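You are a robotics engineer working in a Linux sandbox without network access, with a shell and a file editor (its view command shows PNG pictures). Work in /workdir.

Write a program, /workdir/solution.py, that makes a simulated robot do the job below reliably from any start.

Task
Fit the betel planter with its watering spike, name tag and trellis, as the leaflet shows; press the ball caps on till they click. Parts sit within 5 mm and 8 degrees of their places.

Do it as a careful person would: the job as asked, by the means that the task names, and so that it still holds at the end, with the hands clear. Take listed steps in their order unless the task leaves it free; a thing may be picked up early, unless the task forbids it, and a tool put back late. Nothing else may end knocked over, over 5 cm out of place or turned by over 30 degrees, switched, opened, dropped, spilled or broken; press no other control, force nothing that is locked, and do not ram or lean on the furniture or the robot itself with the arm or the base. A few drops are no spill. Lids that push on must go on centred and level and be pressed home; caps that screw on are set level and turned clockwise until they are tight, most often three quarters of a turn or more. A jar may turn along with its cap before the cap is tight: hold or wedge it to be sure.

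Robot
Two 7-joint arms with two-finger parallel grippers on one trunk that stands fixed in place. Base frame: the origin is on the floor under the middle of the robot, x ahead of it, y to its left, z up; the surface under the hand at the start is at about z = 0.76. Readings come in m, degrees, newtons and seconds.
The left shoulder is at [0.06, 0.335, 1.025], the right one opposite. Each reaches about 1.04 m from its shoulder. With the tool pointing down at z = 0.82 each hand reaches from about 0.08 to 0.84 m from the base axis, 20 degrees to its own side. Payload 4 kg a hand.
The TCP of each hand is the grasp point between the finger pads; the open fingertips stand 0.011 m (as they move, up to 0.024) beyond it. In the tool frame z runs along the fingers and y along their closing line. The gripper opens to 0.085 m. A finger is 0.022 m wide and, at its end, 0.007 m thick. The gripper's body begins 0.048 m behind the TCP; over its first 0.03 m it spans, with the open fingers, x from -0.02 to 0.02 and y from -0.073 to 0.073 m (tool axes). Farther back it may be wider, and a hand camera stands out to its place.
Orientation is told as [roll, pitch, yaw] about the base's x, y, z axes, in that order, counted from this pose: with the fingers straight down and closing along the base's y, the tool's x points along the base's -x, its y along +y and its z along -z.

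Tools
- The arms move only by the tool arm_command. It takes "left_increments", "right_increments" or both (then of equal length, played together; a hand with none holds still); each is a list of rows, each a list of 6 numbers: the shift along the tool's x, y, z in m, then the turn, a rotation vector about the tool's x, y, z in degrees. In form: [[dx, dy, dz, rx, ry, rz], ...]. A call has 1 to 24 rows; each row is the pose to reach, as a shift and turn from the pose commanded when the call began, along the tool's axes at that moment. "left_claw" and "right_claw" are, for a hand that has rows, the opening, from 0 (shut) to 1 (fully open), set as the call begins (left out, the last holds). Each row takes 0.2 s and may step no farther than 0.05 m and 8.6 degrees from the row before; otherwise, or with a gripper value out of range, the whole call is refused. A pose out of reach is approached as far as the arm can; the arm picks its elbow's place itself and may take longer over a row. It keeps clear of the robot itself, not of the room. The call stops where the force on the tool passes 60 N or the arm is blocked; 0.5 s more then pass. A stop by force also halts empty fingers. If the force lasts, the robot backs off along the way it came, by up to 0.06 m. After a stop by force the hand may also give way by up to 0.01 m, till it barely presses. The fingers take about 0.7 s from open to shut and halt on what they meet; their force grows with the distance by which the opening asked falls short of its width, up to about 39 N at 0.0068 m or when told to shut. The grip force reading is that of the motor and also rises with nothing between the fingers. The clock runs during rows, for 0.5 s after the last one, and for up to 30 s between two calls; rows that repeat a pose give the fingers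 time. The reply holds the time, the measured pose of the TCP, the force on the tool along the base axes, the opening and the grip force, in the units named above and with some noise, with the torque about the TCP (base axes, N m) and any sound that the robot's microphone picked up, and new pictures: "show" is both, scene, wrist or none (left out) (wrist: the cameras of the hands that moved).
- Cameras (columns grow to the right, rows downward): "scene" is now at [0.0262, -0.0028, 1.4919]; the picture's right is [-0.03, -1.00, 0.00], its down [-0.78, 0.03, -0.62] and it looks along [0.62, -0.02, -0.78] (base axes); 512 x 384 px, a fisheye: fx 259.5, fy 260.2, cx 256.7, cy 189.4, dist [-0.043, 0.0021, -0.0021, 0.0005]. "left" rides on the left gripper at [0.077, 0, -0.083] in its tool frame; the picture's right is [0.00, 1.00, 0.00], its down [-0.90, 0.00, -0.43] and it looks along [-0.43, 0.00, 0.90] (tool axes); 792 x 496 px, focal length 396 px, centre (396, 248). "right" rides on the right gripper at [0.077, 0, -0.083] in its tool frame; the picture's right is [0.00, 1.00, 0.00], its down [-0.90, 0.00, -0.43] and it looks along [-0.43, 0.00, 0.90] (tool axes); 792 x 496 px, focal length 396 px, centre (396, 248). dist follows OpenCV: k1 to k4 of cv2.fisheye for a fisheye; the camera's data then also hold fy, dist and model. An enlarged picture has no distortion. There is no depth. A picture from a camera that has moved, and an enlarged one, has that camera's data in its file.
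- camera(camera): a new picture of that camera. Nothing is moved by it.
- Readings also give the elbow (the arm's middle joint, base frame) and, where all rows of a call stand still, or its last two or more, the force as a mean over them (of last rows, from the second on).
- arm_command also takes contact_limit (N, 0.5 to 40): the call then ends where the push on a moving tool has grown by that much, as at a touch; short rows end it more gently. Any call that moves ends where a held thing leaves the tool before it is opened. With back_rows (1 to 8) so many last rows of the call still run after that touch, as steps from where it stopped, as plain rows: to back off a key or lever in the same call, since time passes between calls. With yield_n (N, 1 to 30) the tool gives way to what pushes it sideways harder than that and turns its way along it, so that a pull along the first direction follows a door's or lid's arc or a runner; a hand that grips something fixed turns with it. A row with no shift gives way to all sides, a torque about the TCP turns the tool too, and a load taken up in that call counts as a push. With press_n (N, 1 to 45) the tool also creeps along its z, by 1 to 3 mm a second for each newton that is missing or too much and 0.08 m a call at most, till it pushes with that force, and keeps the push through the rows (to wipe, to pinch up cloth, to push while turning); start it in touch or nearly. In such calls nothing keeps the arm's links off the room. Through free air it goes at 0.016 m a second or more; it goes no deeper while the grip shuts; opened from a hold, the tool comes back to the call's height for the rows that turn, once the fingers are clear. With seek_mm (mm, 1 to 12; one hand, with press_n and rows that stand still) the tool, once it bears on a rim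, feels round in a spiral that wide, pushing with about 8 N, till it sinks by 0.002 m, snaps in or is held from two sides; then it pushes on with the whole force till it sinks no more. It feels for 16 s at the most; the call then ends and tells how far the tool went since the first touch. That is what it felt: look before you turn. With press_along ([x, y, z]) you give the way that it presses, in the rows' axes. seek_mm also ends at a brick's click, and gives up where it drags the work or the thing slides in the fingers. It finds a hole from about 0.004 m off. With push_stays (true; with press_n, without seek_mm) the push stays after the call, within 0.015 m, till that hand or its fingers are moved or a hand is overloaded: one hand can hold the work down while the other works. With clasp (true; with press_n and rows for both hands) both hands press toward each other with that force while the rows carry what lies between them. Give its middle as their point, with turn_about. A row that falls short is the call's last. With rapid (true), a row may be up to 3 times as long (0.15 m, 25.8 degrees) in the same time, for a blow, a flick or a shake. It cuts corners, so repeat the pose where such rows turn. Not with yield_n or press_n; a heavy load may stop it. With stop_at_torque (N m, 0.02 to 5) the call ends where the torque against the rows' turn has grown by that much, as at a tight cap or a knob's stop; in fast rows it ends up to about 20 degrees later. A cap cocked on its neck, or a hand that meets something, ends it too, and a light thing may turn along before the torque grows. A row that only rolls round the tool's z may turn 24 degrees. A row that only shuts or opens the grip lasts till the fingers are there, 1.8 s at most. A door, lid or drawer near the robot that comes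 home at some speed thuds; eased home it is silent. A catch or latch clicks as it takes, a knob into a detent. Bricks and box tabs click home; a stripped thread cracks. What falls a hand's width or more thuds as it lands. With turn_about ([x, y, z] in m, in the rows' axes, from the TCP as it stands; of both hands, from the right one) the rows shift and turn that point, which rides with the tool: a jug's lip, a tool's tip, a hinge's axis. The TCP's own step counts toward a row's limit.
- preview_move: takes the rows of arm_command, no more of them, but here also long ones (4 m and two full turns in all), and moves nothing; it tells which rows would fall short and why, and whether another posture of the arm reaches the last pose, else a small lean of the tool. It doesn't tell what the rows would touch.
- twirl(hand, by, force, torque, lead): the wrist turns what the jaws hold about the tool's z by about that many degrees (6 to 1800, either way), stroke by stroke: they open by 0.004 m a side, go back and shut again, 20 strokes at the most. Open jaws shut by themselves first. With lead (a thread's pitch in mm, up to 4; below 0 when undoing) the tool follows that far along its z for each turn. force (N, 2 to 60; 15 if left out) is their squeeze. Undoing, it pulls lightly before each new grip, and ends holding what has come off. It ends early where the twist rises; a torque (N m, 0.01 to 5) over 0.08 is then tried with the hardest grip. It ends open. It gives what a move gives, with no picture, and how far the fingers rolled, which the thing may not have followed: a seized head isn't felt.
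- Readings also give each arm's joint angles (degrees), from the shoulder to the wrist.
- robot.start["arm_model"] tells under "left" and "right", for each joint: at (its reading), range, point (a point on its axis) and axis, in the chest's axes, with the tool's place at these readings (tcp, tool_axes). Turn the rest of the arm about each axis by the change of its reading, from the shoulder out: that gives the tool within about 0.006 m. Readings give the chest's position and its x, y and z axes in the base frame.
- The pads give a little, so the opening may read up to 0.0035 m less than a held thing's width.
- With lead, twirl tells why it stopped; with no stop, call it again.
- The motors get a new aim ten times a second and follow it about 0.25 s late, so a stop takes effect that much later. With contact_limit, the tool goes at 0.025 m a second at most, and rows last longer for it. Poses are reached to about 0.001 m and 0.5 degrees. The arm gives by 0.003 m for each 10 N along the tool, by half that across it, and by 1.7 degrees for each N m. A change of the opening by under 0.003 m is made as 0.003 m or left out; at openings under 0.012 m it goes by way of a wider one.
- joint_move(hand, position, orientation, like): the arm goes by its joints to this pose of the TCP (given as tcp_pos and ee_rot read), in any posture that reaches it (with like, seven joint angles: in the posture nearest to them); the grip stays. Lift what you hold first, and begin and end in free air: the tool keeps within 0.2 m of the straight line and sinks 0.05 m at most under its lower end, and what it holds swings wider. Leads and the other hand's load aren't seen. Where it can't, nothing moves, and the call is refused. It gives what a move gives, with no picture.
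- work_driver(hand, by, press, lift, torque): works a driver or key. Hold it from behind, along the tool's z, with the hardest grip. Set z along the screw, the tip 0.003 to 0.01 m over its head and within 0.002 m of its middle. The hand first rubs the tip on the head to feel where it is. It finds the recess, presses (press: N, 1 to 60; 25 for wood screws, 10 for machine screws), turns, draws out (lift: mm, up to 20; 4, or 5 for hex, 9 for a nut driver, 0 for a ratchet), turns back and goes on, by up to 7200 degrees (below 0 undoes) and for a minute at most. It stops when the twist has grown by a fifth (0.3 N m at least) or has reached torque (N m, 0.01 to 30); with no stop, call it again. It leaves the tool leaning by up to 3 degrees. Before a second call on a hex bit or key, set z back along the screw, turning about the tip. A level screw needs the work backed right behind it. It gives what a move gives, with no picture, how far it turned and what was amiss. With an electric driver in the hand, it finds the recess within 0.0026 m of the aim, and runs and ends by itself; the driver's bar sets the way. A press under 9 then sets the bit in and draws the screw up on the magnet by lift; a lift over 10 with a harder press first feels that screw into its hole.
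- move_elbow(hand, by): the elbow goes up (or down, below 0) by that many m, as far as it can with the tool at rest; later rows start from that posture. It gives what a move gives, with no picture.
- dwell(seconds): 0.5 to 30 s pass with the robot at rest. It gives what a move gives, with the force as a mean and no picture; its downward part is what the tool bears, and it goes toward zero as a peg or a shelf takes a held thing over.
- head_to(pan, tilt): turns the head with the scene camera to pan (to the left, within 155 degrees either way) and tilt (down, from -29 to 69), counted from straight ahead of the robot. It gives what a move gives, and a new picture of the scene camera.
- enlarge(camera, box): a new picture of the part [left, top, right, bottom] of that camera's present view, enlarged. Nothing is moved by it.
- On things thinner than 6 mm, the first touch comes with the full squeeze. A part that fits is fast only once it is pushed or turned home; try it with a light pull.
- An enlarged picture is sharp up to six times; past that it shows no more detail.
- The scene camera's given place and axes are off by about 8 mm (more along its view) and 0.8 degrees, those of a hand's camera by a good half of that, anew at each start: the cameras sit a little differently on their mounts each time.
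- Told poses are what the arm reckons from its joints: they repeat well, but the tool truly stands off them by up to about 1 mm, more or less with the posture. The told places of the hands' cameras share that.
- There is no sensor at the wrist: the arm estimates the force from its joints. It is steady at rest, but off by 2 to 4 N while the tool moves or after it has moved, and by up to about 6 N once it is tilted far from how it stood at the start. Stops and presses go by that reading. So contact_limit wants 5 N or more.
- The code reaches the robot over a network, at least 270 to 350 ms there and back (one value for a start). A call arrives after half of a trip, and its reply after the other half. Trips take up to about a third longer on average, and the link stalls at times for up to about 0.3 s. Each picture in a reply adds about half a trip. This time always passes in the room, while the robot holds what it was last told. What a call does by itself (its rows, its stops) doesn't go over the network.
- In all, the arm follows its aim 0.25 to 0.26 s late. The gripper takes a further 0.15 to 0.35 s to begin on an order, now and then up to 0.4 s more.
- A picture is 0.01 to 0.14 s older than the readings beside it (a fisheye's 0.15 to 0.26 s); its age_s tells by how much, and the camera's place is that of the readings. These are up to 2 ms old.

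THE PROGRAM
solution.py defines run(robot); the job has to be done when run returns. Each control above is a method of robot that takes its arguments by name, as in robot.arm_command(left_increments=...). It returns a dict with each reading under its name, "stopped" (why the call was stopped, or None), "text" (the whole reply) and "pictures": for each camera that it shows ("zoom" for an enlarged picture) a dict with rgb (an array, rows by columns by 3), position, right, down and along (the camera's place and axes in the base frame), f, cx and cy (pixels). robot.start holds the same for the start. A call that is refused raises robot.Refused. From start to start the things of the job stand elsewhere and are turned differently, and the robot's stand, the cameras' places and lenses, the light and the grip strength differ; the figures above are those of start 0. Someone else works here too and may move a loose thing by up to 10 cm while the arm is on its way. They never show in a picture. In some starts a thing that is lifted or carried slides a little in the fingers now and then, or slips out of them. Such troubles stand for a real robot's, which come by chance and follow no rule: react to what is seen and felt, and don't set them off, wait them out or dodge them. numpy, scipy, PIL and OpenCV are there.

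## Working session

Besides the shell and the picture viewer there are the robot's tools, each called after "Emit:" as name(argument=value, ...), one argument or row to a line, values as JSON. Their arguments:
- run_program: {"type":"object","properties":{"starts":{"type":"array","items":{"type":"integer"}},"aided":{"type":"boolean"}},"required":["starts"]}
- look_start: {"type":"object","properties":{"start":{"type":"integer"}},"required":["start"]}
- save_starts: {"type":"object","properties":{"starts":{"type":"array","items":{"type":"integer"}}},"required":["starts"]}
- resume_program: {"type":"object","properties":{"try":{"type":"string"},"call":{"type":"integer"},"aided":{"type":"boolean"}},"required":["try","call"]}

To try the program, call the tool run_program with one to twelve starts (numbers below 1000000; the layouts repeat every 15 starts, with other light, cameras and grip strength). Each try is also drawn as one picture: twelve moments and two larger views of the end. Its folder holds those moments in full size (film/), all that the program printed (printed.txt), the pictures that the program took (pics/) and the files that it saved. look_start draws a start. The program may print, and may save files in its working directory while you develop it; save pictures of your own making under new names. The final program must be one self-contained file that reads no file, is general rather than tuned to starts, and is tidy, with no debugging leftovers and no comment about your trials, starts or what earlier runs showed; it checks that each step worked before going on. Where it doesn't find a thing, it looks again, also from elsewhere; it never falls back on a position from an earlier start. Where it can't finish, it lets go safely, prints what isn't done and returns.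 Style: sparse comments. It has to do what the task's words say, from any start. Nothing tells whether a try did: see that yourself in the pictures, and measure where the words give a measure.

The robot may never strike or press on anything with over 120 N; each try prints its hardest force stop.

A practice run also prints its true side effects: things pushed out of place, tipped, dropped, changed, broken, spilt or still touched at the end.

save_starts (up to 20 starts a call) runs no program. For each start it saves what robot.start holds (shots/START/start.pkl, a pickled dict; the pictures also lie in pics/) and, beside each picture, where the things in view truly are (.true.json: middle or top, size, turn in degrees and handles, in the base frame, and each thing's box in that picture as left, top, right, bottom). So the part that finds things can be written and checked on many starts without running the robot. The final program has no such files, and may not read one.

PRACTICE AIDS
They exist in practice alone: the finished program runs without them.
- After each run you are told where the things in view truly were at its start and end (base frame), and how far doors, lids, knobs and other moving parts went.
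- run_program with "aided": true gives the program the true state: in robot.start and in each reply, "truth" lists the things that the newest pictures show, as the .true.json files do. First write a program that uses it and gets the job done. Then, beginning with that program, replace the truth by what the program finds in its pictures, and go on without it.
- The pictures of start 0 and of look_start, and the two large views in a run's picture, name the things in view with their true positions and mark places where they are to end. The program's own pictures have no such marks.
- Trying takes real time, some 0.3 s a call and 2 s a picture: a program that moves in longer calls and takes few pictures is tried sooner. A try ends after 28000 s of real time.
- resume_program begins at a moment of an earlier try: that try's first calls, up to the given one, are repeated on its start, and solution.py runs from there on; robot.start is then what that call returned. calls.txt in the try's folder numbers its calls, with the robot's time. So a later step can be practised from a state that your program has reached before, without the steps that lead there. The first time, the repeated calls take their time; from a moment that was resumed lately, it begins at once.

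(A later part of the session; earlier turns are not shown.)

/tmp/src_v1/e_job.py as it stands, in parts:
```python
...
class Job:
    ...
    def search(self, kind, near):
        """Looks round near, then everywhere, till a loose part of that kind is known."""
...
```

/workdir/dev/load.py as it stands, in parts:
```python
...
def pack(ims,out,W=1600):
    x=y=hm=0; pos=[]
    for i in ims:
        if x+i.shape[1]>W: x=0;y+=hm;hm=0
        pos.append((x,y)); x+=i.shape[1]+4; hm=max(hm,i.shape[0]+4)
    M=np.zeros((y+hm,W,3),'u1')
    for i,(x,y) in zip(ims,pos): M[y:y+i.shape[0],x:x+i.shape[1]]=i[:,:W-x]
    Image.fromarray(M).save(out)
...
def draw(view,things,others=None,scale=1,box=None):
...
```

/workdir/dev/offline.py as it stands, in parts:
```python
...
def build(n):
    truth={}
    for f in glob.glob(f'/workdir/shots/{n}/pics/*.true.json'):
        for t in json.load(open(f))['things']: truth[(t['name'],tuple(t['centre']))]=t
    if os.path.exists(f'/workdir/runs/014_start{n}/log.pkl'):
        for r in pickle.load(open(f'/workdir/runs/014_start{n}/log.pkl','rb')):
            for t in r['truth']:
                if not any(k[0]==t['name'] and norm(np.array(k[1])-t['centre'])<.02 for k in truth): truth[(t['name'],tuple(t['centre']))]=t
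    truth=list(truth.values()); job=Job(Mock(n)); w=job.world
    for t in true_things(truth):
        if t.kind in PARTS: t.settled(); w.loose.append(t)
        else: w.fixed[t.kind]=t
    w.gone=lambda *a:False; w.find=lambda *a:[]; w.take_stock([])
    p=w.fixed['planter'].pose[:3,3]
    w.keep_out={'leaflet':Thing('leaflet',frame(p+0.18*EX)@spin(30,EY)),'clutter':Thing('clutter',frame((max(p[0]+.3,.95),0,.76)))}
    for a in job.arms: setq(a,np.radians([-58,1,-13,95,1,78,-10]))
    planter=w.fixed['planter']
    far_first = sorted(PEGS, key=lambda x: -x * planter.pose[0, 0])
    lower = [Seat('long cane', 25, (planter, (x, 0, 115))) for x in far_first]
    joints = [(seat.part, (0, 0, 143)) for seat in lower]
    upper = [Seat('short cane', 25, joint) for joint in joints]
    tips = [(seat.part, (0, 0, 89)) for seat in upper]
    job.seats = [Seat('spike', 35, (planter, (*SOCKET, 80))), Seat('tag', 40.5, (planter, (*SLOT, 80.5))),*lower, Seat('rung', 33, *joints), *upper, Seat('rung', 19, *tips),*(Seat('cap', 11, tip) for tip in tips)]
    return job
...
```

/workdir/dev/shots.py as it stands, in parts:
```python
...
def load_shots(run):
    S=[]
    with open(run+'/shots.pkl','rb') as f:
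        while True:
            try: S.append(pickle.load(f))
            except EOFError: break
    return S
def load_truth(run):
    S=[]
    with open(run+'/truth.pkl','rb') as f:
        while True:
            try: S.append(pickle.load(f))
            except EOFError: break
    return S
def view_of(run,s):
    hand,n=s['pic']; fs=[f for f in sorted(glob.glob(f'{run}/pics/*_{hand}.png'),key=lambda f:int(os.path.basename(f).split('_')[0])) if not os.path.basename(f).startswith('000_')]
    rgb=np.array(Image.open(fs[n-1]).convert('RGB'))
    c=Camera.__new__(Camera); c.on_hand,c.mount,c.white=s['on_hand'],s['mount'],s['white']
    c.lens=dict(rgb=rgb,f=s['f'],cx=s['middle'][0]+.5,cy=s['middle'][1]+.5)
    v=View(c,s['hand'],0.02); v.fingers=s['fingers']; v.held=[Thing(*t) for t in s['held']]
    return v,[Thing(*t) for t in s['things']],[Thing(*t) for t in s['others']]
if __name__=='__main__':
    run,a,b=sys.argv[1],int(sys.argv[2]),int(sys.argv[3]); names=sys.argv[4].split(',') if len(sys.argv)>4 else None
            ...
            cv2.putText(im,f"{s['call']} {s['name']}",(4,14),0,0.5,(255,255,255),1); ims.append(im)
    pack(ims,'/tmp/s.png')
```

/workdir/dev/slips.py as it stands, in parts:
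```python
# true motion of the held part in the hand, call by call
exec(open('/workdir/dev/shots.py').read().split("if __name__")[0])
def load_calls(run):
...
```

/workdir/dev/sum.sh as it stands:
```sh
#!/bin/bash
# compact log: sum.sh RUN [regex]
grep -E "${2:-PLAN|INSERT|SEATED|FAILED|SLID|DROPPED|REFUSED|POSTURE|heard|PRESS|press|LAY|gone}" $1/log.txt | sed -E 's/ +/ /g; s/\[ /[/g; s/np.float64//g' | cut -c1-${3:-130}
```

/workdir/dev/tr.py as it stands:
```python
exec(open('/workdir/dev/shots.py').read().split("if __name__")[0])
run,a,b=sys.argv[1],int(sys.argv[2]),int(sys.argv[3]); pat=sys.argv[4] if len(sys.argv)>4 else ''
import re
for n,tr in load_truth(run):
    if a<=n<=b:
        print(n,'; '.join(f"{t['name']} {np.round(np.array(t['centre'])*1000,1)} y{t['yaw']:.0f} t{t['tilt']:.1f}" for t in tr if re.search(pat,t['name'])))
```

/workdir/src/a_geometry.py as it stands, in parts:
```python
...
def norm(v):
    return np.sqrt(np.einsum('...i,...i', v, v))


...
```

```bash
cd /workdir && cat > dev/multi.py <<'EOF'
# multi.py radius run:call:name ...  -> /tmp/s.png
exec(open('/workdir/dev/shots.py').read().split("if __name__")[0])
rad=float(sys.argv[1]); ims=[]; cache={}
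for spec in sys.argv[2:]:
    run,calls,name=spec.split(':'); run='/workdir/runs/'+run.replace('_','_start')
    S=cache.setdefault(run,load_shots(run))
    for c in calls.split(','):
        for s in S:
            if s['call']==int(c) and s['name']==name:
                v,things,others=view_of(run,s)
                im=draw(v,others,others,0.66) if name=='look' else draw(v,things,things+others,box=(things[0].centre,rad,316))
                cv2.putText(im,f"{spec.split(':')[0]} {c} {name}",(4,14),0,0.5,(255,255,0),1); ims.append(im)
pack(ims,'/tmp/s.png')
EOF
python dev/multi.py 0.035 020_1:289,292,298:held 020_7:297,300,302,306:held 020_4:286,289,292,294,296:held 020_6:364,374:held 020_12:64:held; for x in "1 28[89]|29[0-8]" "7 29[5-9]|30[0-6]" "4 28[0-9]|29[0-6]"; do set -- $x; echo == $1; grep -E "^\[($2) .*(in hand|slid|SLID|measure)" runs/020_start$1/log.txt | sed -E 's/ +/ /g; s/\[ /[/g' | cut -c1-110; done
```

```text
== 1
[289 533s] in hand 0.34 [-0.2 0.62 -0.3 ] [-0. 0.01 -0. ]
[289 533s] slid? 1.08 0.39 7.55
[292 540s] in hand 0.6 [-0.29 0.6 0.19] [-0.03 -0.01 -0.04]
[292 540s] slid? 1.25 0.73 1.29
[292 540s] SLID 0.73 [-5.44 0.65 8.66] [-0.08 -1.27 -0.22]
[294 542s] in hand 0.74 [0.3 0.01 -0.23] [-0.13 0.01 -0.17]
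[294 542s] measure short cane 0.76 [-0.18 -0.31 -0.55] [-0.37 0.07 0.01]
[296 544s] in hand 0.69 [0.12 -0.09 -0.07] [-0.17 -0.01 -0.21]
[296 544s] slid? 1.0 0.69 0.26
[298 547s] in hand 0.74 [0.19 -0.05 -0.14] [-0.03 0.02 -0.04]
== 7
[297 529s] in hand 0.6 [-0.59 -0.42 -0.87] [0.1 0.05 0.12]
[297 529s] slid? 1.1 0.7 0.75
[300 535s] in hand 0.68 [-1.94 -0.32 1.6 ] [0.06 0.01 0.07]
[300 535s] slid? 1.12 0.75 1.43
[302 538s] in hand 0.63 [-1.75 -0.44 1.59] [0.09 -0. 0.1 ]
[302 538s] slid? 1.33 0.76 0.17
[302 538s] SLID 0.76 [-4.17 -0. 5.83] [-0.03 -0.17 -0.04]
[302 538s] measure short cane 0.82 [-0.16 0.15 -0.88] [-0.41 0.65 0. ]
[304 540s] in hand 0.72 [0.16 -0.43 -0.42] [0.13 0.02 0.15]
[304 540s] slid? 1.14 0.82 1.11
[306 542s] in hand 0.74 [-0.33 -0.08 0.34] [0.03 -0.01 0.04]
== 4
[287 526s] in hand 0.62 [-1.57 0.13 1.11] [0.02 0.02 -0.03]
[287 526s] slid? 1.02 0.72 7.89
[290 533s] in hand 0.38 [-0.96 -0.95 -0.8 ] [0.52 -0.01 -0.62]
[290 533s] slid? 1.12 0.48 8.21
[292 536s] in hand 0.38 [-0.95 -0.99 -0.78] [0.53 -0. -0.63]
[292 536s] slid? 1.14 0.5 7.85
[292 536s] measure short cane 0.76 [0.57 1.01 0.07] [0.14 -0.45 0. ]
[294 538s] in hand 0.3 [-1.08 -0.96 -0.88] [0.54 0.01 -0.63]
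[294 538s] slid? 1.27 0.44 7.74
[294 538s] SLID 0.44 [1.91 -1.23 -3.83] [0.78 7.62 -1.08]
[296 541s] in hand 0.31 [0.04 -0.28 -0.01] [0.34 -0. -0.53]
[296 541s] slid? 1.01 0.32 0.98
```

View /tmp/s.png

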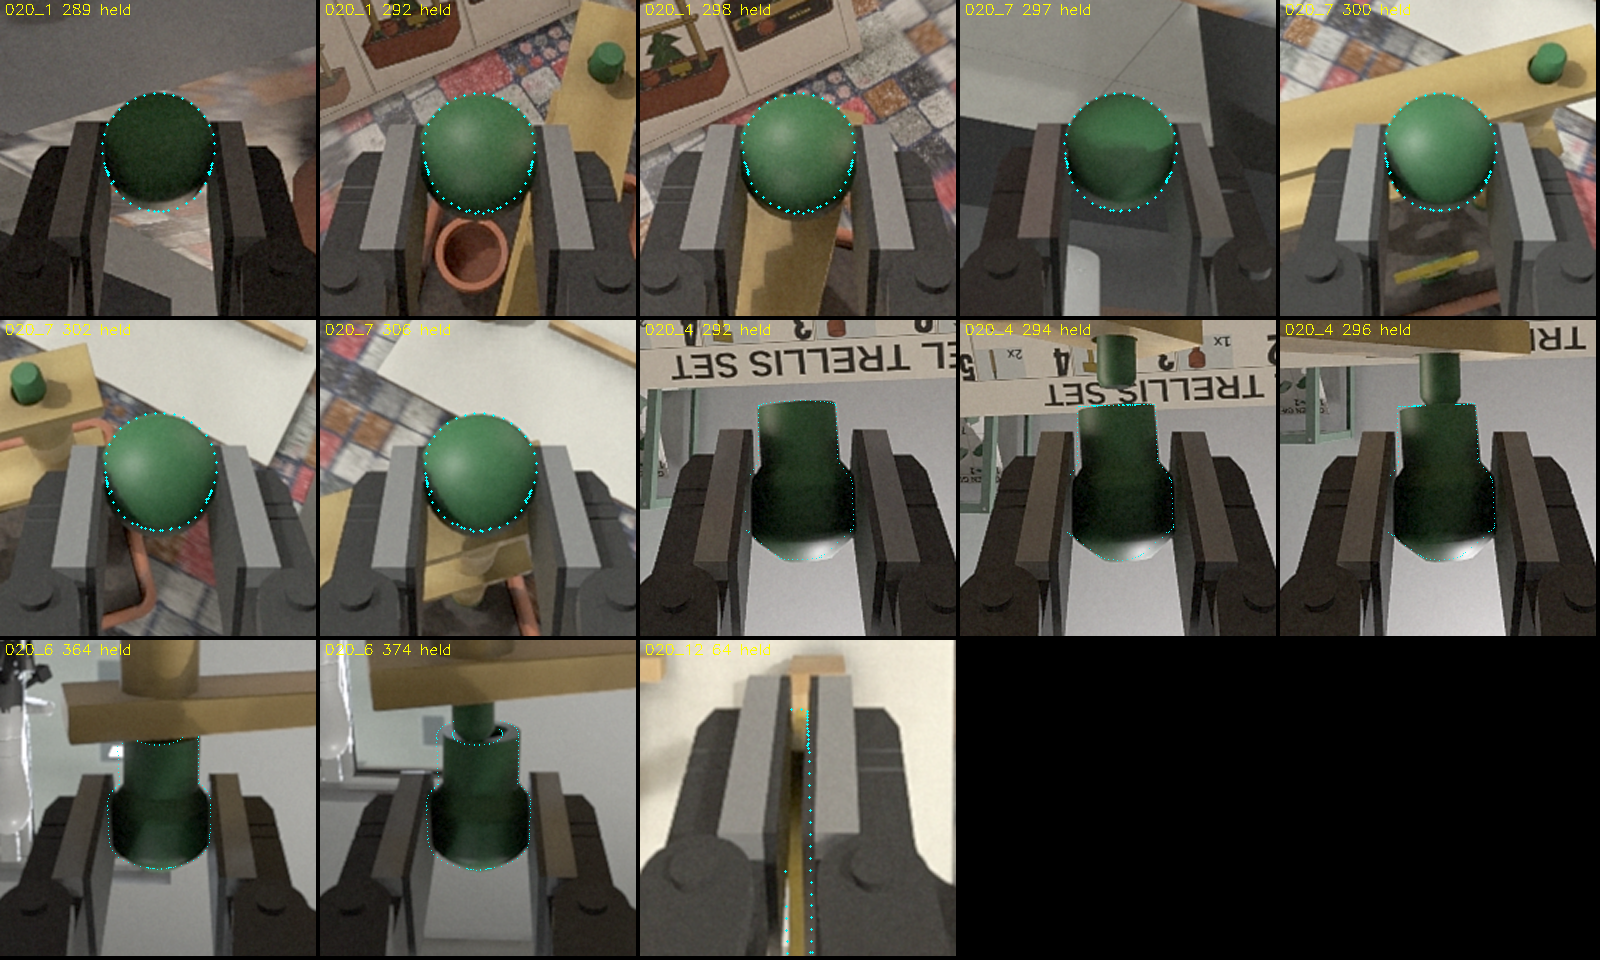

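```bash
cd /workdir && for s in 8 12 9 0; do echo == $s; awk '/PLAN tag/{p=1} p{print} /INSERT tag/{if(p&&++n==1)exit}' runs/020_start$s/log.txt | grep -E "PLAN|before|in hand|measure|sights|INSERT|stopped" | sed -E 's/ +/ /g; s/\[ /[/g' | cut -c1-150; done; python dev/multi.py 0.05 020_8:63,70,72:held 020_8:68:target 020_12:71,73:held  020_12:69:target 020_9:71,73:held 020_0:74,76:held
```

```text
== 8
[55 134s] PLAN tag 1.89 right tilt 10.0 at [-20. 0. 86.] tool [-0. 0.17 -0.98]
[56 137s] sights [-35. -1. -0.] [35. 1. 0.]
[60 144s] before taking 0.64 [0.05 -0.39 -1.33]
[62 146s] before taking 0.89 [-0.02 -0.41 -1.48]
[66 153s] in hand 0.88 [0.12 -0.52 -0.87] [0.28 0.03 0.13]
[66 153s] sights [13. -52. -0.]
[68 157s] in hand 0.84 [-0.14 -0.57 0.65] [0.16 0.03 0.32]
[68 157s] measure planter 0.87 [1.33 -0.27 -0.35] [0.12 -0.03 -0.14]
[70 159s] in hand 0.87 [0.27 -0.68 -1.68] [0.2 0.03 0.54]
[71 162s] stopped stopped in row 6 (right hand): the force on the tool changed [0.05 -0. 42.3 ] [-1.5, -0.1, -1.4]
[72 162s] in hand 0.86 [0.25 -0.7 -1.58] [0.29 0.04 0.32]
[72 162s] INSERT tag high 41.48 aside 0.14 [0.12 0.1 41.19]
== 12
[53 136s] PLAN tag 5.05 right tilt 20.0 at [16. 0. 93.] tool [0.01 0.34 -0.94]
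[54 145s] sights [-36. -39. -0.] [35. -1. 0.]
[58 151s] before taking 0.65 [-0.25 -0.75 -0.66]
[60 153s] before taking 0.88 [-0.39 -0.76 -0.82]
[64 160s] in hand 0.35 [-0.09 -4.95 0.22] [2.5 0.04 0.7 ]
[64 160s] sights [-125. -3. 38.] [11. -33. 2.]
[67 169s] in hand 0.61 [0.19 0.02 -0.52] [0.11 -0.01 -0.04]
[69 172s] in hand 0.61 [0.04 0.34 -0.11] [-0.11 -0.01 -0.48]
[69 172s] measure planter 0.81 [0.4 -0.25 0.53] [-0.01 0.28 0.04]
[71 174s] in hand 0.63 [0.24 -0.91 -0.64] [0.71 -0.01 0.23]
[72 177s] stopped stopped in row 6 (right hand): the force on the tool changed [0.41 0.55 11.94] [1.1, -0.3, 0.1]
[73 177s] in hand 0.62 [0.37 -0.91 -1.02] [0.67 -0. 0.41]
[73 177s] INSERT tag high 38.29 aside 0.34 [0.4 0.47 38.35]
== 9
[53 128s] PLAN tag 5.51 right tilt -20.0 at [20. -0. 93.] tool [0.07 -0.33 -0.94]
[54 135s] sights [-34. -7. -0.] [34. 7. 0.]
[59 141s] before taking 0.63 [0.04 -1.15 -0.88]
[61 143s] before taking 0.88 [0.09 -1.21 -0.91]
[65 151s] in hand 0.82 [-0.05 -0.2 -0.21] [-0.12 0.04 0.9 ]
[65 151s] sights [0. -35. 40.] [-120. 34. 40.]
[67 155s] in hand 0.82 [0.94 0.23 2.52] [-0.26 0.01 1.08]
[69 158s] in hand 0.75 [0.91 0.38 2.34] [-0.33 0.02 0.96]
[69 158s] measure planter 0.72 [1.06 0.07 -0.98] [0.26 -0. 0.01]
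[71 161s] in hand 0.76 [0.97 0.18 2.51] [-0.17 0.02 1.21]
[72 164s] stopped stopped in row 6 (right hand): the force on the tool changed [0.7 0.53 14.2 ] [1.1, 0.2, 3.1]
[73 164s] in hand 0.75 [0.99 0.06 2.52] [-0.09 0.03 1.14]
[73 164s] INSERT tag high 40.26 aside 1.28 [0.69 0.57 40.18]
== 0
[55 137s] PLAN tag 1.79 right tilt 10.0 at [-20. 0. 86.] tool [-0.01 0.17 -0.98]
[56 141s] sights [-35. -2. -0.] [35. 2. 0.]
[61 151s] before taking 0.65 [0.38 -1.01 -0.45]
[63 153s] before taking 0.74 [0.62 -0.93 -0.41]
[67 160s] in hand 0.84 [-0.14 0.14 1.05] [-0.08 -0.02 0.2 ]
[67 160s] sights [-30. -17. 0.] [70. -52. -0.]
[70 164s] in hand 0.89 [-0.04 0.67 0.52] [-0.33 -0.03 0.19]
[72 167s] in hand 0.89 [-0.04 0.57 0.45] [-0.22 -0.03 0.12]
[72 167s] measure planter 0.87 [-0.18 0.78 0.33] [0.15 0.06 -0.1 ]
[74 170s] in hand 0.87 [0. 0.51 0.31] [-0.1 -0.04 -0.19]
[75 173s] stopped stopped in row 5 (right hand): the force on the tool changed [0.36 0.48 39.17] [0.6, -0.5, 1.6]
[76 173s] in hand 0.86 [0.1 0.45 -0.38] [-0.04 -0.02 -0.24]
[76 173s] INSERT tag high 39.04 aside 0.68 [0.42 0.46 38.86]
```

View /tmp/s.png

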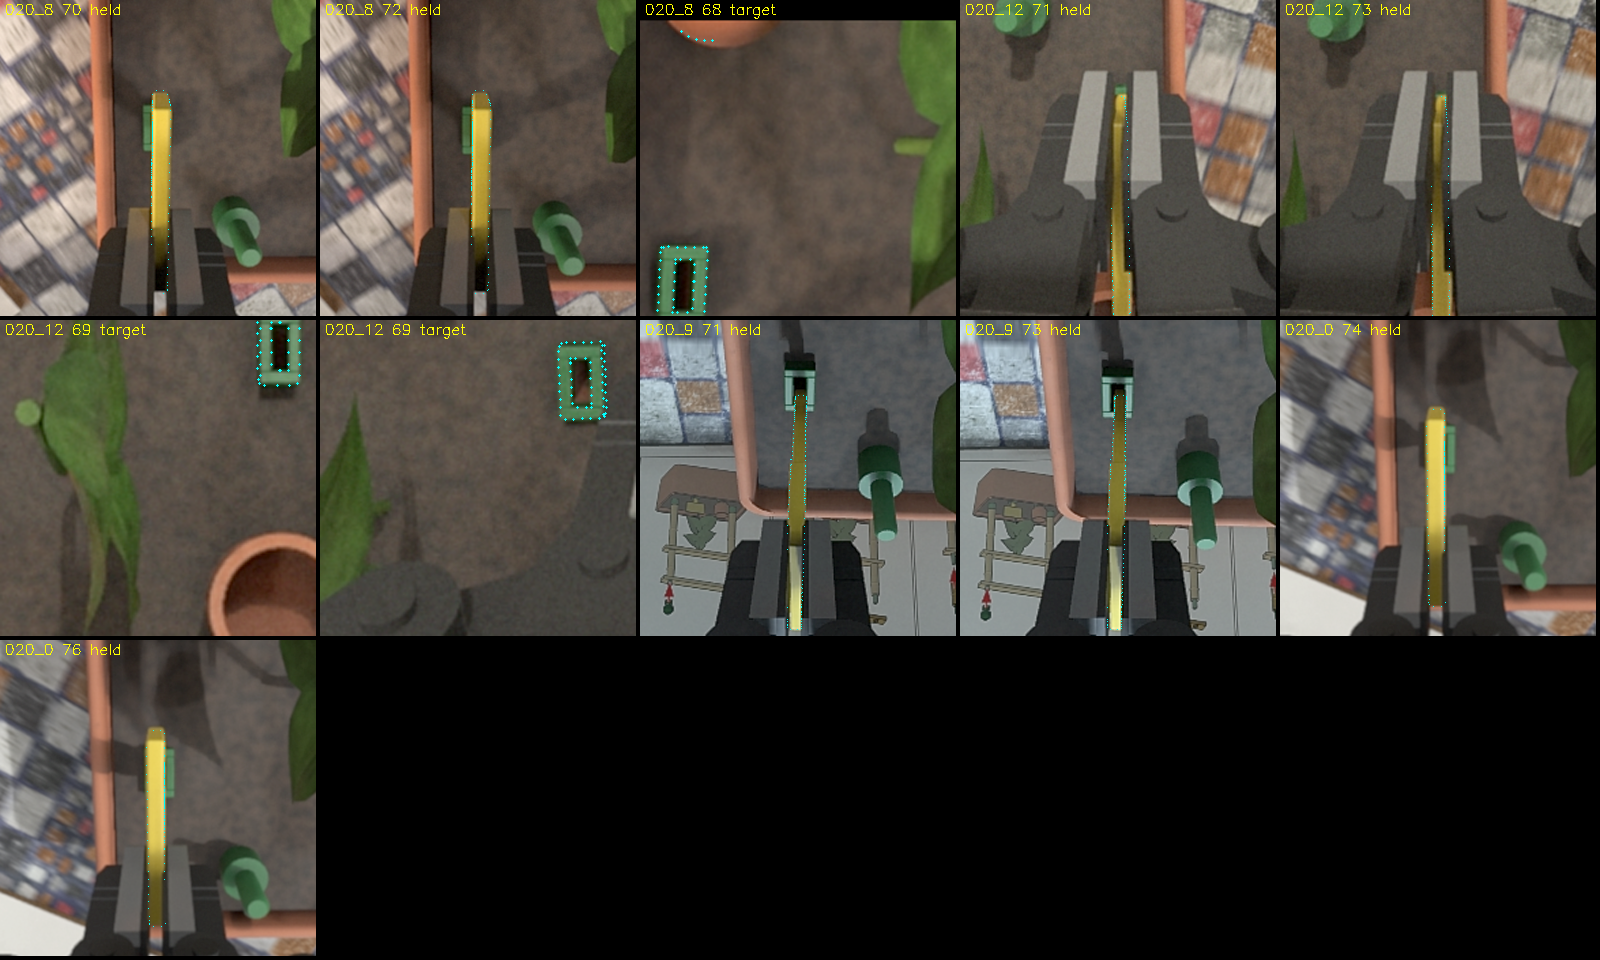

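```bash
cd /workdir && cat > dev/moves.py <<'EOF'
# where things of a name truly were, printed when they change
exec(open('/workdir/dev/shots.py').read().split("if __name__")[0])
import re
run,pat=sys.argv[1:3]; a,b=(map(int,sys.argv[3:5]) if len(sys.argv)>3 else (0,9999)); seen=[]
for n,tr in load_truth(run):
    for t in tr:
        if re.search(pat,t['name']) and not any(norm(np.array(t['centre'])-c)<0.004 and abs(t['tilt']-k)<8 for c,k in seen):
            seen.append((np.array(t['centre']),t['tilt']))
            if a<=n<=b and (t['centre'][2]<0.86 or len(sys.argv)>5): print(n,t['name'],np.round(np.array(t['centre'])*1000),'y%.0f t%.0f'%(t['yaw'],t['tilt']))
EOF
python dev/moves.py runs/020_start1 cap; dev/sum.sh runs/020_start1 'find cap|before|PLAN cap|LAY|FAILED|stopped|gap' | awk '/PLAN cap|find cap/{p=1} p' | sed -n '1,2p;18,48p' | cut -c1-150;  dev/sum.sh runs/020_start0 'press' 170
```

```text
1 ball cap [703. 298. 775.] y-10 t141
1 ball cap [633. 498. 780.] y-157 t96
94 ball cap [488. 667. 772.] y175 t96
95 ball cap [455. 658. 772.] y17 t96
96 ball cap [307. 594.  11.] y-90 t80
260 ball cap [703. 297. 830.] y-10 t141
264 ball cap [581. 280. 811.] y-22 t97
265 ball cap [580. 279. 781.] y-22 t97
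266 ball cap [580. 274. 779.] y-37 t79
288 ball cap [580. 275. 834.] y-36 t80
[32 83s] find cap 0.82 [702.9 298.4 774.6] t141 True 0.75 [633. 498.7 778.9] t96 True
[37 110s] before taking 0.91 [-0.02 -0.38 0.34]
[167 314s] before taking 0.85 [0.31 -0.25 -0.15]
[169 320s] gap 16.3 17.0
[189 350s] before taking 0.83 [0.32 0.04 -0.82]
[191 352s] before taking 0.8 [0.21 -0.02 -0.87]
[193 357s] gap 16.6 17.0
[212 383s] before taking 0.87 [0.4 0.51 0.41]
[214 385s] before taking 0.91 [0.36 0.53 0.35]
[216 391s] gap 22.1 22.0
[234 416s] PLAN cap 4.39 left tilt 70.0 at [-15. 0. 26.] tool [0.5 -0.05 -0.87]
[241 433s] before taking 0.0 [-0. 0. 0.]
[241 433s] FAILED the cap is not where it was
[250 452s] find cap
[250 452s] PLAN cap 7.43 left tilt 150.0 at [-13. 0. 7.] tool [-0.02 0.21 -0.98]
[255 464s] before taking 0.84 [0.38 -0.03 0.16]
[257 466s] before taking 0.8 [0.34 0.09 0.24]
[259 471s] gap 22.7 22.6
[261 473s] LAY DOWN [0.58 0.27 0.8 ] [0.5 0.86 -0.1 ]
[278 514s] find cap 0.85 [580.1 274.5 779.2] t80 True
[278 514s] PLAN cap 3.42 left tilt 50.0 at [-17. 0. 28.] tool [-0.26 -0.43 -0.87]
[283 523s] before taking 0.84 [-0.22 -0.25 -0.74]
[285 526s] before taking 0.75 [-0.21 -0.33 -0.85]
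[287 531s] gap 22.7 22.6
[322 598s] find cap
[336 633s] find cap 0.44 [832.9 237.8 779.6] t148 False
[336 633s] FAILED the cap cannot be reached
[346 656s] find cap
[360 687s] find cap 0.54 [835.8 238.5 778.2] t145 False
[360 687s] FAILED the cap cannot be reached
[370 709s] find cap
[384 740s] find cap 0.41 [833.6 239.2 779.4] t141 True
[384 740s] FAILED the cap cannot be reached
[272 498s] press 10 [0.31 0.26 0.96] [0.02 -0.63 -0.15] [-0.7, -0.7, 10.5] None
[273 501s] press 16 [0.21 0.16 -0.04] [0.13 -0.91 -0.15] [-0.8, -0.2, 15.5] None
[274 503s] press 22 [-0.19 -0.04 -0.54] [0.21 -1.41 -0.18] [-1.1, -0.3, 22.0] None
[275 505s] press 28 [-0.29 0.26 -0.84] [0.31 -1.7 -0.18] [-0.7, -0.4, 27.8] None
[276 507s] press 33 [0.01 0.46 -1.04] [0.41 -1.98 -0.18] [-1.6, -0.5, 33.3] None
[277 510s] press 39 [-0.29 1.46 -1.14] [0.49 -2.48 -0.21] [-1.1, -0.9, 39.5] None
[278 512s] press 45 [-0.39 1.36 -1.34] [0.59 -2.76 -0.21] [-1.4, -0.9, 44.8] None
[295 552s] press 10 [-0.19 -0.24 0.76] [0.05 -0.41 -0.03] [0.2, 0.6, 10.3] None
[296 555s] press 16 [0.01 0.46 -0.34] [0.18 -0.78 -0.03] [-0.6, 0.6, 15.9] None
[297 557s] press 22 [0.11 0.16 -0.54] [0.29 -1.07 -0.03] [-0.9, 0.7, 21.5] None
[298 559s] press 28 [0.21 1.06 -0.94] [0.46 -1.54 -0.03] [-1.1, -0.8, 27.9] None
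[299 561s] press 33 [-0.19 1.26 -1.14] [0.43 -1.76 -0.05] [-1.7, -0.4, 32.8] None
[300 564s] press 39 [-0.29 1.06 -1.34] [0.61 -2.23 -0.06] [-1.0, 0.2, 38.8] None
[301 566s] press 45 [0.21 1.36 -1.44] [0.74 -2.6 -0.06] [-1.2, -0.1, 44.6] None
[318 606s] press 10 [0.01 0.26 0.66] [0.39 -0.5 -0.05] [-0.1, -1.1, 10.2] None
[319 608s] press 16 [-0.29 -0.04 -0.44] [0.49 -0.78 -0.05] [0.4, -0.2, 14.8] None
[320 610s] press 22 [-0.49 0.06 -0.74] [0.57 -1.28 -0.07] [-0.2, -0.5, 22.7] None
[321 613s] press 28 [-0.09 0.46 -0.94] [0.7 -1.66 -0.07] [-0.2, -0.7, 28.8] None
[322 615s] press 33 [-0.29 0.56 -1.34] [0.81 -1.94 -0.17] [-0.2, -0.7, 33.2] None
[323 617s] press 39 [0.31 0.96 -1.44] [0.85 -2.35 -0.2 ] [-0.7, -0.2, 38.7] None
[324 619s] press 45 [0.61 0.86 -1.94] [1.02 -2.82 -0.2 ] [0.1, -0.5, 44.7] None
[356 678s] press 10 [0.16 -0.41 0.67] [-0.29 -0.8 0.08] [-1.0, 0.6, 9.9] None
[357 681s] press 16 [-1.04 -0.61 0.57] [-0.35 -1.01 0.11] [-0.8, -0.4, 15.7] None
[358 683s] press 22 [-0.14 -0.81 -1.13] [-0.6 -1.32 0.11] [-1.9, 0.6, 21.4] None
```

```bash
cd /workdir && sed -n '/PLAN long cane/,/^\[ 98/p' runs/020_start1/log.txt | head -16 | sed -E 's/ +/ /g; s/\[ /[/g' | cut -c1-150; python dev/tr.py runs/020_start1 84 97 'cap' | cut -c1-110; sed -n 85,97p runs/020_start1/calls.txt | tr '\n' ';'; echo; python dev/tr.py runs/020_start0 262 326 'cap|short' | sed -n '1p;3p;10p;11p;13p;17p;20p;40p;62p;63p;65p' | sed 's/ball cap/cap/g; s/short cane/sc/g; s/  */ /g' | cut -c1-200; python dev/shots.py runs/020_start1 84 97 look
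```

```text
[83 191s] PLAN long cane 1.0 left tilt 20.0 at [-4. 0. 111.] tool [0.33 -0.09 -0.94]
[84 194s] sights [10. 34. 0.] [-10. -34. -0.]
[84 194s] travel left 25 2 2 [-7. -15. 14. -23. -9. 52. -9.] [-35. 28. -34. 92. 11. 45. 16.]
[89 201s] before taking 0.89 [0.19 -0.25 0.35]
[91 203s] before taking 0.81 [0.17 -0.23 0.53]
[93 208s] gap 16.3 17.0
[95 210s] in hand 0.8 [-0.11 -0.09 0.35] [-0.04 -0.01 -0.01]
[95 210s] place [0.24 -0.25 -0.94] (0, 0) shy -1.0
[95 210s] sights [25. 24. -0.] [-25. -24. 0.]
[95 210s] travel left 25 2 2 [38. 20. 2. -53. 2. 32. 7.] [13. 52. -28. 40. 16. 72. 16.]
[96 213s] heard: thud, thud
[98 216s] in hand 0.77 [-0.08 -0.12 0.5 ] [-0.06 0.03 -0.02]
[107 228s] PLAN long cane 0.55 left tilt 0.0 at [0. 0. 111.] tool [-0. -0. -1.]
[108 230s] sights [23. 26. -0.] [-23. -26. 0.]
[108 230s] travel left 25 2 2 [-30. -1. 18. 1. -8. 17. 38.] [-16. 45. -9. 52. 7. 84. 51.]
[113 236s] before taking 0.91 [0.29 -0.43 0.41]
84 ball cap [703. 298. 775.] y-10 t141.0; ball cap [633. 498. 780.] y-157 t96.0
85 ball cap [703. 298. 775.] y-10 t141.0; ball cap [633. 498. 780.] y-157 t96.0
86 ball cap [703. 298. 775.] y-10 t141.0; ball cap [633. 498. 780.] y-157 t96.0
87 ball cap [703. 298. 775.] y-10 t141.0; ball cap [633. 498. 780.] y-157 t96.0
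88 ball cap [703. 298. 775.] y-10 t141.0; ball cap [633. 498. 780.] y-157 t96.0
89 ball cap [703. 298. 775.] y-10 t141.0; ball cap [633. 498. 780.] y-157 t96.0
90 ball cap [703. 298. 775.] y-10 t141.0; ball cap [633. 498. 780.] y-157 t96.0
91 ball cap [703. 298. 775.] y-10 t141.0; ball cap [633. 498. 780.] y-157 t96.0
92 ball cap [703. 298. 775.] y-10 t141.0; ball cap [633. 498. 780.] y-157 t96.0
93 ball cap [703. 298. 775.] y-10 t141.0; ball cap [633. 499. 780.] y167 t96.0
94 ball cap [703. 298. 775.] y-10 t141.0; ball cap [488. 667. 772.] y175 t96.0
95 ball cap [703. 298. 775.] y-10 t141.0; ball cap [455. 658. 772.] y17 t96.0
96 ball cap [703. 298. 775.] y-10 t141.0; ball cap [307. 594.  11.] y-90 t80.0
97 ball cap [703. 298. 775.] y-10 t141.0; ball cap [307. 594.  11.] y-90 t80.0
85 197.0 s joint_move;86 198.5 s joint_move;87 198.8 s camera;88 200.6 s arm_command;89 201.0 s camera;90 203.0 s arm_command;91 203.3 s camera;92 206.5 s arm_command;93 208.0 s arm_command;94 209.8 s arm_command;95 210.1 s camera;96 213.4 s joint_move;97 215.7 s joint_move;
262 sc [ 575. 12. 1012.] y-86 t0.0; sc [ 648. -119. 1012.] y-161 t0.0; cap [ 648. -119. 1063.] y-151 t0.0; cap [480. 412. 780.] y26 t96.0
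264 sc [ 575. 12. 1012.] y-87 t0.0; sc [ 648. -119. 1012.] y-161 t0.0; cap [ 648. -119. 1063.] y-151 t0.0; cap [480. 412. 780.] y26 t96.0
271 sc [ 575. 12. 1012.] y-87 t0.0; sc [ 648. -119. 1012.] y-161 t0.0; cap [ 648. -119. 1063.] y-151 t0.0; cap [480. 412. 780.] y26 t96.0
272 sc [ 575. 12. 1012.] y-86 t0.0; sc [ 649. -119. 1012.] y-161 t0.0; cap [ 649. -118. 1063.] y-151 t1.0; cap [480. 412. 780.] y26 t96.0
274 sc [ 577. 12. 1013.] y-86 t1.0; sc [ 652. -117. 1012.] y-160 t0.0; cap [ 651. -118. 1062.] y-150 t9.0; cap [480. 412. 780.] y26 t96.0
278 sc [ 579. 14. 1013.] y-85 t2.0; sc [ 653. -116. 1012.] y-159 t0.0; cap [ 652. -117. 1062.] y-150 t10.0; cap [480. 412. 780.] y26 t96.0
281 sc [ 576. 12. 1013.] y-86 t0.0; sc [ 649. -119. 1012.] y-161 t0.0; cap [ 649. -119. 1063.] y-153 t0.0; cap [480. 412. 780.] y26 t96.0
301 sc [ 578. 13. 1013.] y-85 t1.0; sc [ 654. -117. 1012.] y-160 t0.0; cap [ 653. -117. 1062.] y-154 t10.0; cap [480. 412. 780.] y26 t96.0
323 sc [ 578. 14. 1013.] y-85 t1.0; sc [ 653. -116. 1012.] y-160 t1.0; cap [ 652. -116. 1062.] y-138 t7.0; cap [480. 412. 780.] y26 t96.0
324 sc [ 576. 13. 1013.] y-84 t0.0; sc [ 651. -117. 1012.] y-160 t0.0; cap [ 651. -117. 1061.] y-138 t2.0; cap [480. 412. 780.] y26 t96.0
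326 sc [ 575. 13. 1013.] y-84 t0.0; sc [ 649. -118. 1013.] y-160 t0.0; cap [ 649. -118. 1062.] y-138 t0.0; cap [480. 412. 780.] y26 t96.0
```

View /tmp/s.png

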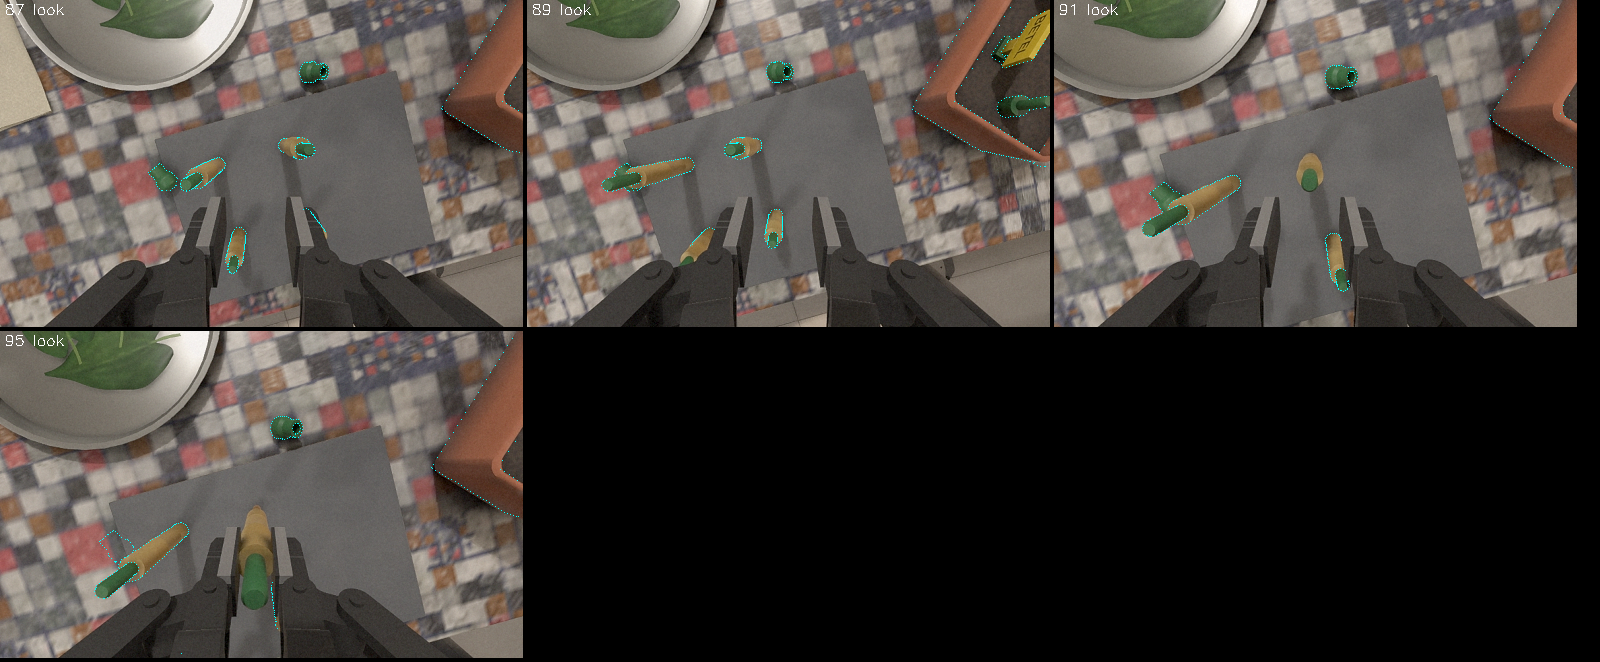

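```bash
cd /workdir
python dev/moves.py runs/020_start6 cap 0 999;  dev/sum.sh runs/020_start6 'find cap|before|PLAN cap|LAY|FAILED|gap|measure|sights' | awk '{n=substr($1,2)+0; if (n>=262 && n<366) print}' | cut -c1-130 | head -24; echo; python dev/moves.py runs/020_start9 cap 0 999; dev/sum.sh runs/020_start9 'find cap|before|PLAN cap|LAY|FAILED|gap|stopped' | awk '{n=substr($1,2)+0; if (n>=250 && n<325) print}' | cut -c1-140; python dev/multi.py 0.04 020_6:309,326:target 020_9:281,300:take 020_6:285:take
```

```text
1 ball cap [677. 608. 780.] y-155 t96
1 ball cap [637. 545. 780.] y175 t96
240 ball cap [637. 542. 835.] y-129 t96
284 ball cap [630. 583. 779.] y83 t86
285 ball cap [609. 573. 779.] y94 t78
303 ball cap [609. 572. 834.] y98 t79
[277 525s] find cap 0.78 [678.6 607.8 778.3] t96 True
[277 525s] PLAN cap 5.0 left tilt 60.0 at [-18. 0. 25.] tool [0.54 0.24 -0.81]
[278 530s] sights [14. -32. -0.] [-14. 32. 0.]
[283 540s] before taking 0.89 [0.17 0.2 1.73]
[285 542s] before taking 0.0 [0.11 0.17 1.77]
[285 542s] FAILED the cap is not where it was
[293 560s] find cap 0.79 [609.9 572.9 773.8] t80 True
[293 560s] PLAN cap 6.01 left tilt -80.0 at [19. -0. 24.] tool [0. 0. -1.]
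[294 563s] sights [-19. 30. 0.] [19. -30. -0.]
[298 569s] before taking 0.81 [0.3 -0.26 5.04]
[300 572s] before taking 0.72 [0.4 -0.42 5.63]
[302 577s] gap 22.9 22.6
[304 579s] sights [-35. 1. 0.] [35. -1. -0.]
[309 589s] measure short cane 0.4 [1.46 1.58 -0.95] [-0.25 -0.09 -0. ]
[309 589s] FAILED the short cane is not where it was
[320 612s] sights [-35. 1. 1.] [35. -1. -1.]
[326 624s] measure short cane 0.36 [1.36 1.19 -1.18] [-0.14 -0.1 0. ]
[326 624s] FAILED the short cane is not where it was
[337 647s] sights [-35. 1. 1.] [35. -1. -1.]
[343 660s] measure short cane 0.37 [1.44 1.62 -0.9 ] [-0.34 -0.09 0. ]
[343 660s] FAILED the short cane is not where it was
[354 683s] sights [-35. 1. 1.] [35. -1. -1.]
[360 695s] measure short cane 0.43 [1.53 1.92 -1.02] [-0.24 -0.12 -0. ]

1 ball cap [755. 492. 771.] y120 t96
1 ball cap [720. 347. 780.] y-59 t96
264 ball cap [752. 336. 772.] y-125 t82
265 ball cap [782. 366. 772.] y28 t96
321 ball cap [782. 366. 827.] y28 t96
357 ball cap [755. 493. 827.] y119 t96
[252 458s] PLAN cap 4.98 left tilt 100.0 at [-19. 0. 22.] tool [0.04 -0.06 -1. ]
[259 476s] before taking 0.86 [2.37 1.19 -0.71]
[261 478s] before taking 0.82 [2.33 1.2 -0.89]
[263 484s] gap 22.4 22.6
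[264 486s] stopped stopped in row 5 (left hand): the held thing left the tool; [0.03 0.24 0.47] [-0.1, -0.8, -0.1]
[264 486s] FAILED the left arm was stopped: stopped in row 5 (left hand): the held thing left the tool; the commanded pose is now 
[271 501s] find cap 0.51 [781.7 366.1 769.6] t96 True
[271 501s] PLAN cap 4.8 left tilt -40.0 at [16. -0. 31.] tool [0.45 -0.69 -0.56]
[278 519s] before taking 0.59 [1.23 -0.93 0.9 ]
[280 522s] before taking 0.45 [1.02 -0.73 1.14]
[281 525s] stopped stopped in row 8 (left hand): the force on the tool changed [-9.94 22.06 19.72] [-1.3, 0.0, 1.4]
[281 525s] gap 36.7 22.6
[283 527s] FAILED the cap was not caught
[290 541s] find cap 0.76 [781.5 366.3 772.5] t96 True
[290 541s] PLAN cap 3.77 left tilt -40.0 at [16. -0. 31.] tool [0.42 -0.71 -0.56]
[297 557s] before taking 0.83 [1.22 -0.29 -0.74]
[299 560s] before taking 0.7 [1.14 -0.3 -0.76]
[300 564s] stopped stopped in row 11 (left hand): the force on the tool changed [-2.75 8.37 11.74] [-1.1, 0.9, -0.5]
[300 564s] gap 36.7 22.6
[302 567s] FAILED the cap was not caught
[309 580s] find cap 0.77 [781.4 366.4 772.1] t96 True
[309 580s] PLAN cap 3.88 left tilt -40.0 at [16. -0. 31.] tool [0.42 -0.71 -0.56]
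[316 597s] before taking 0.86 [0.88 -0.03 0.24]
[318 599s] before taking 0.78 [0.95 -0.18 0.15]
[320 604s] gap 22.7 22.6
```

View /tmp/s.png

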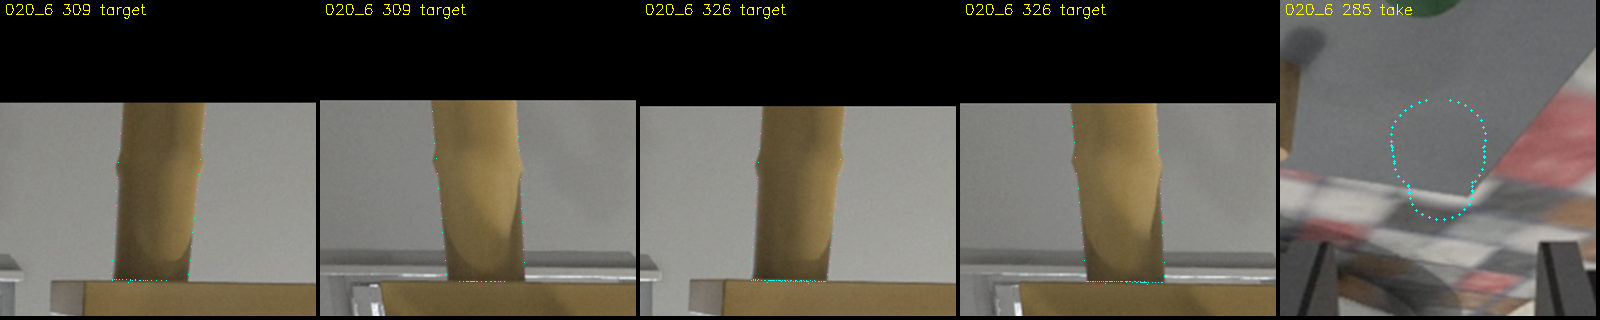

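```bash
cd /workdir && python dev/shots.py runs/020_start9 266 282 look && cp /tmp/s.png /tmp/s1.png; dev/sum.sh runs/020_start4 'find|PLAN|LAY|FAILED|DROPPED|gone|SEATED' | awk '{n=substr($1,2)+0; if (n>=155 && n<260) print}' | cut -c1-140; python dev/moves.py runs/020_start4 'short' 0 260
```

```text
[159 306s] SEATED rung 0.88 -0.07 0.7
[159 306s] PLAN short cane 1.01 left tilt 20.0 at [-4. 0. 72.] tool [0.27 -0.2 -0.94]
[171 329s] DROPPED 9.0
[179 346s] find short cane 0.86 [621.5 333. 812.7] t0 True
[179 346s] PLAN short cane 0.97 left tilt 20.0 at [-4. 0. 72.] tool [0.28 0.19 -0.94]
[201 377s] SEATED short cane 0.8 -0.72 1.46
[201 377s] PLAN short cane 0.61 left tilt 10.0 at [-2. 0. 72.] tool [0.11 0.13 -0.98]
[212 395s] FAILED the left arm was stopped: stopped in row 5 (left hand): the held thing left the tool; the commanded pose is now 
[212 395s] DROPPED 0.0
[221 415s] find short cane 0.86 [625.4 418. 812.1] t0 True
[221 415s] PLAN short cane 0.62 left tilt 10.0 at [-2. 0. 72.] tool [0.12 0.13 -0.98]
[243 446s] SEATED short cane 0.83 0.86 1.12
[243 446s] PLAN rung 2.56 right tilt 20.0 at [-2. 0. 23.] tool [-0.02 0.34 -0.94]
1 short cane [626. 419. 812.] y-93 t0
1 short cane [622. 334. 812.] y-93 t0
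171 short cane [622. 334. 834.] y-83 t1
```

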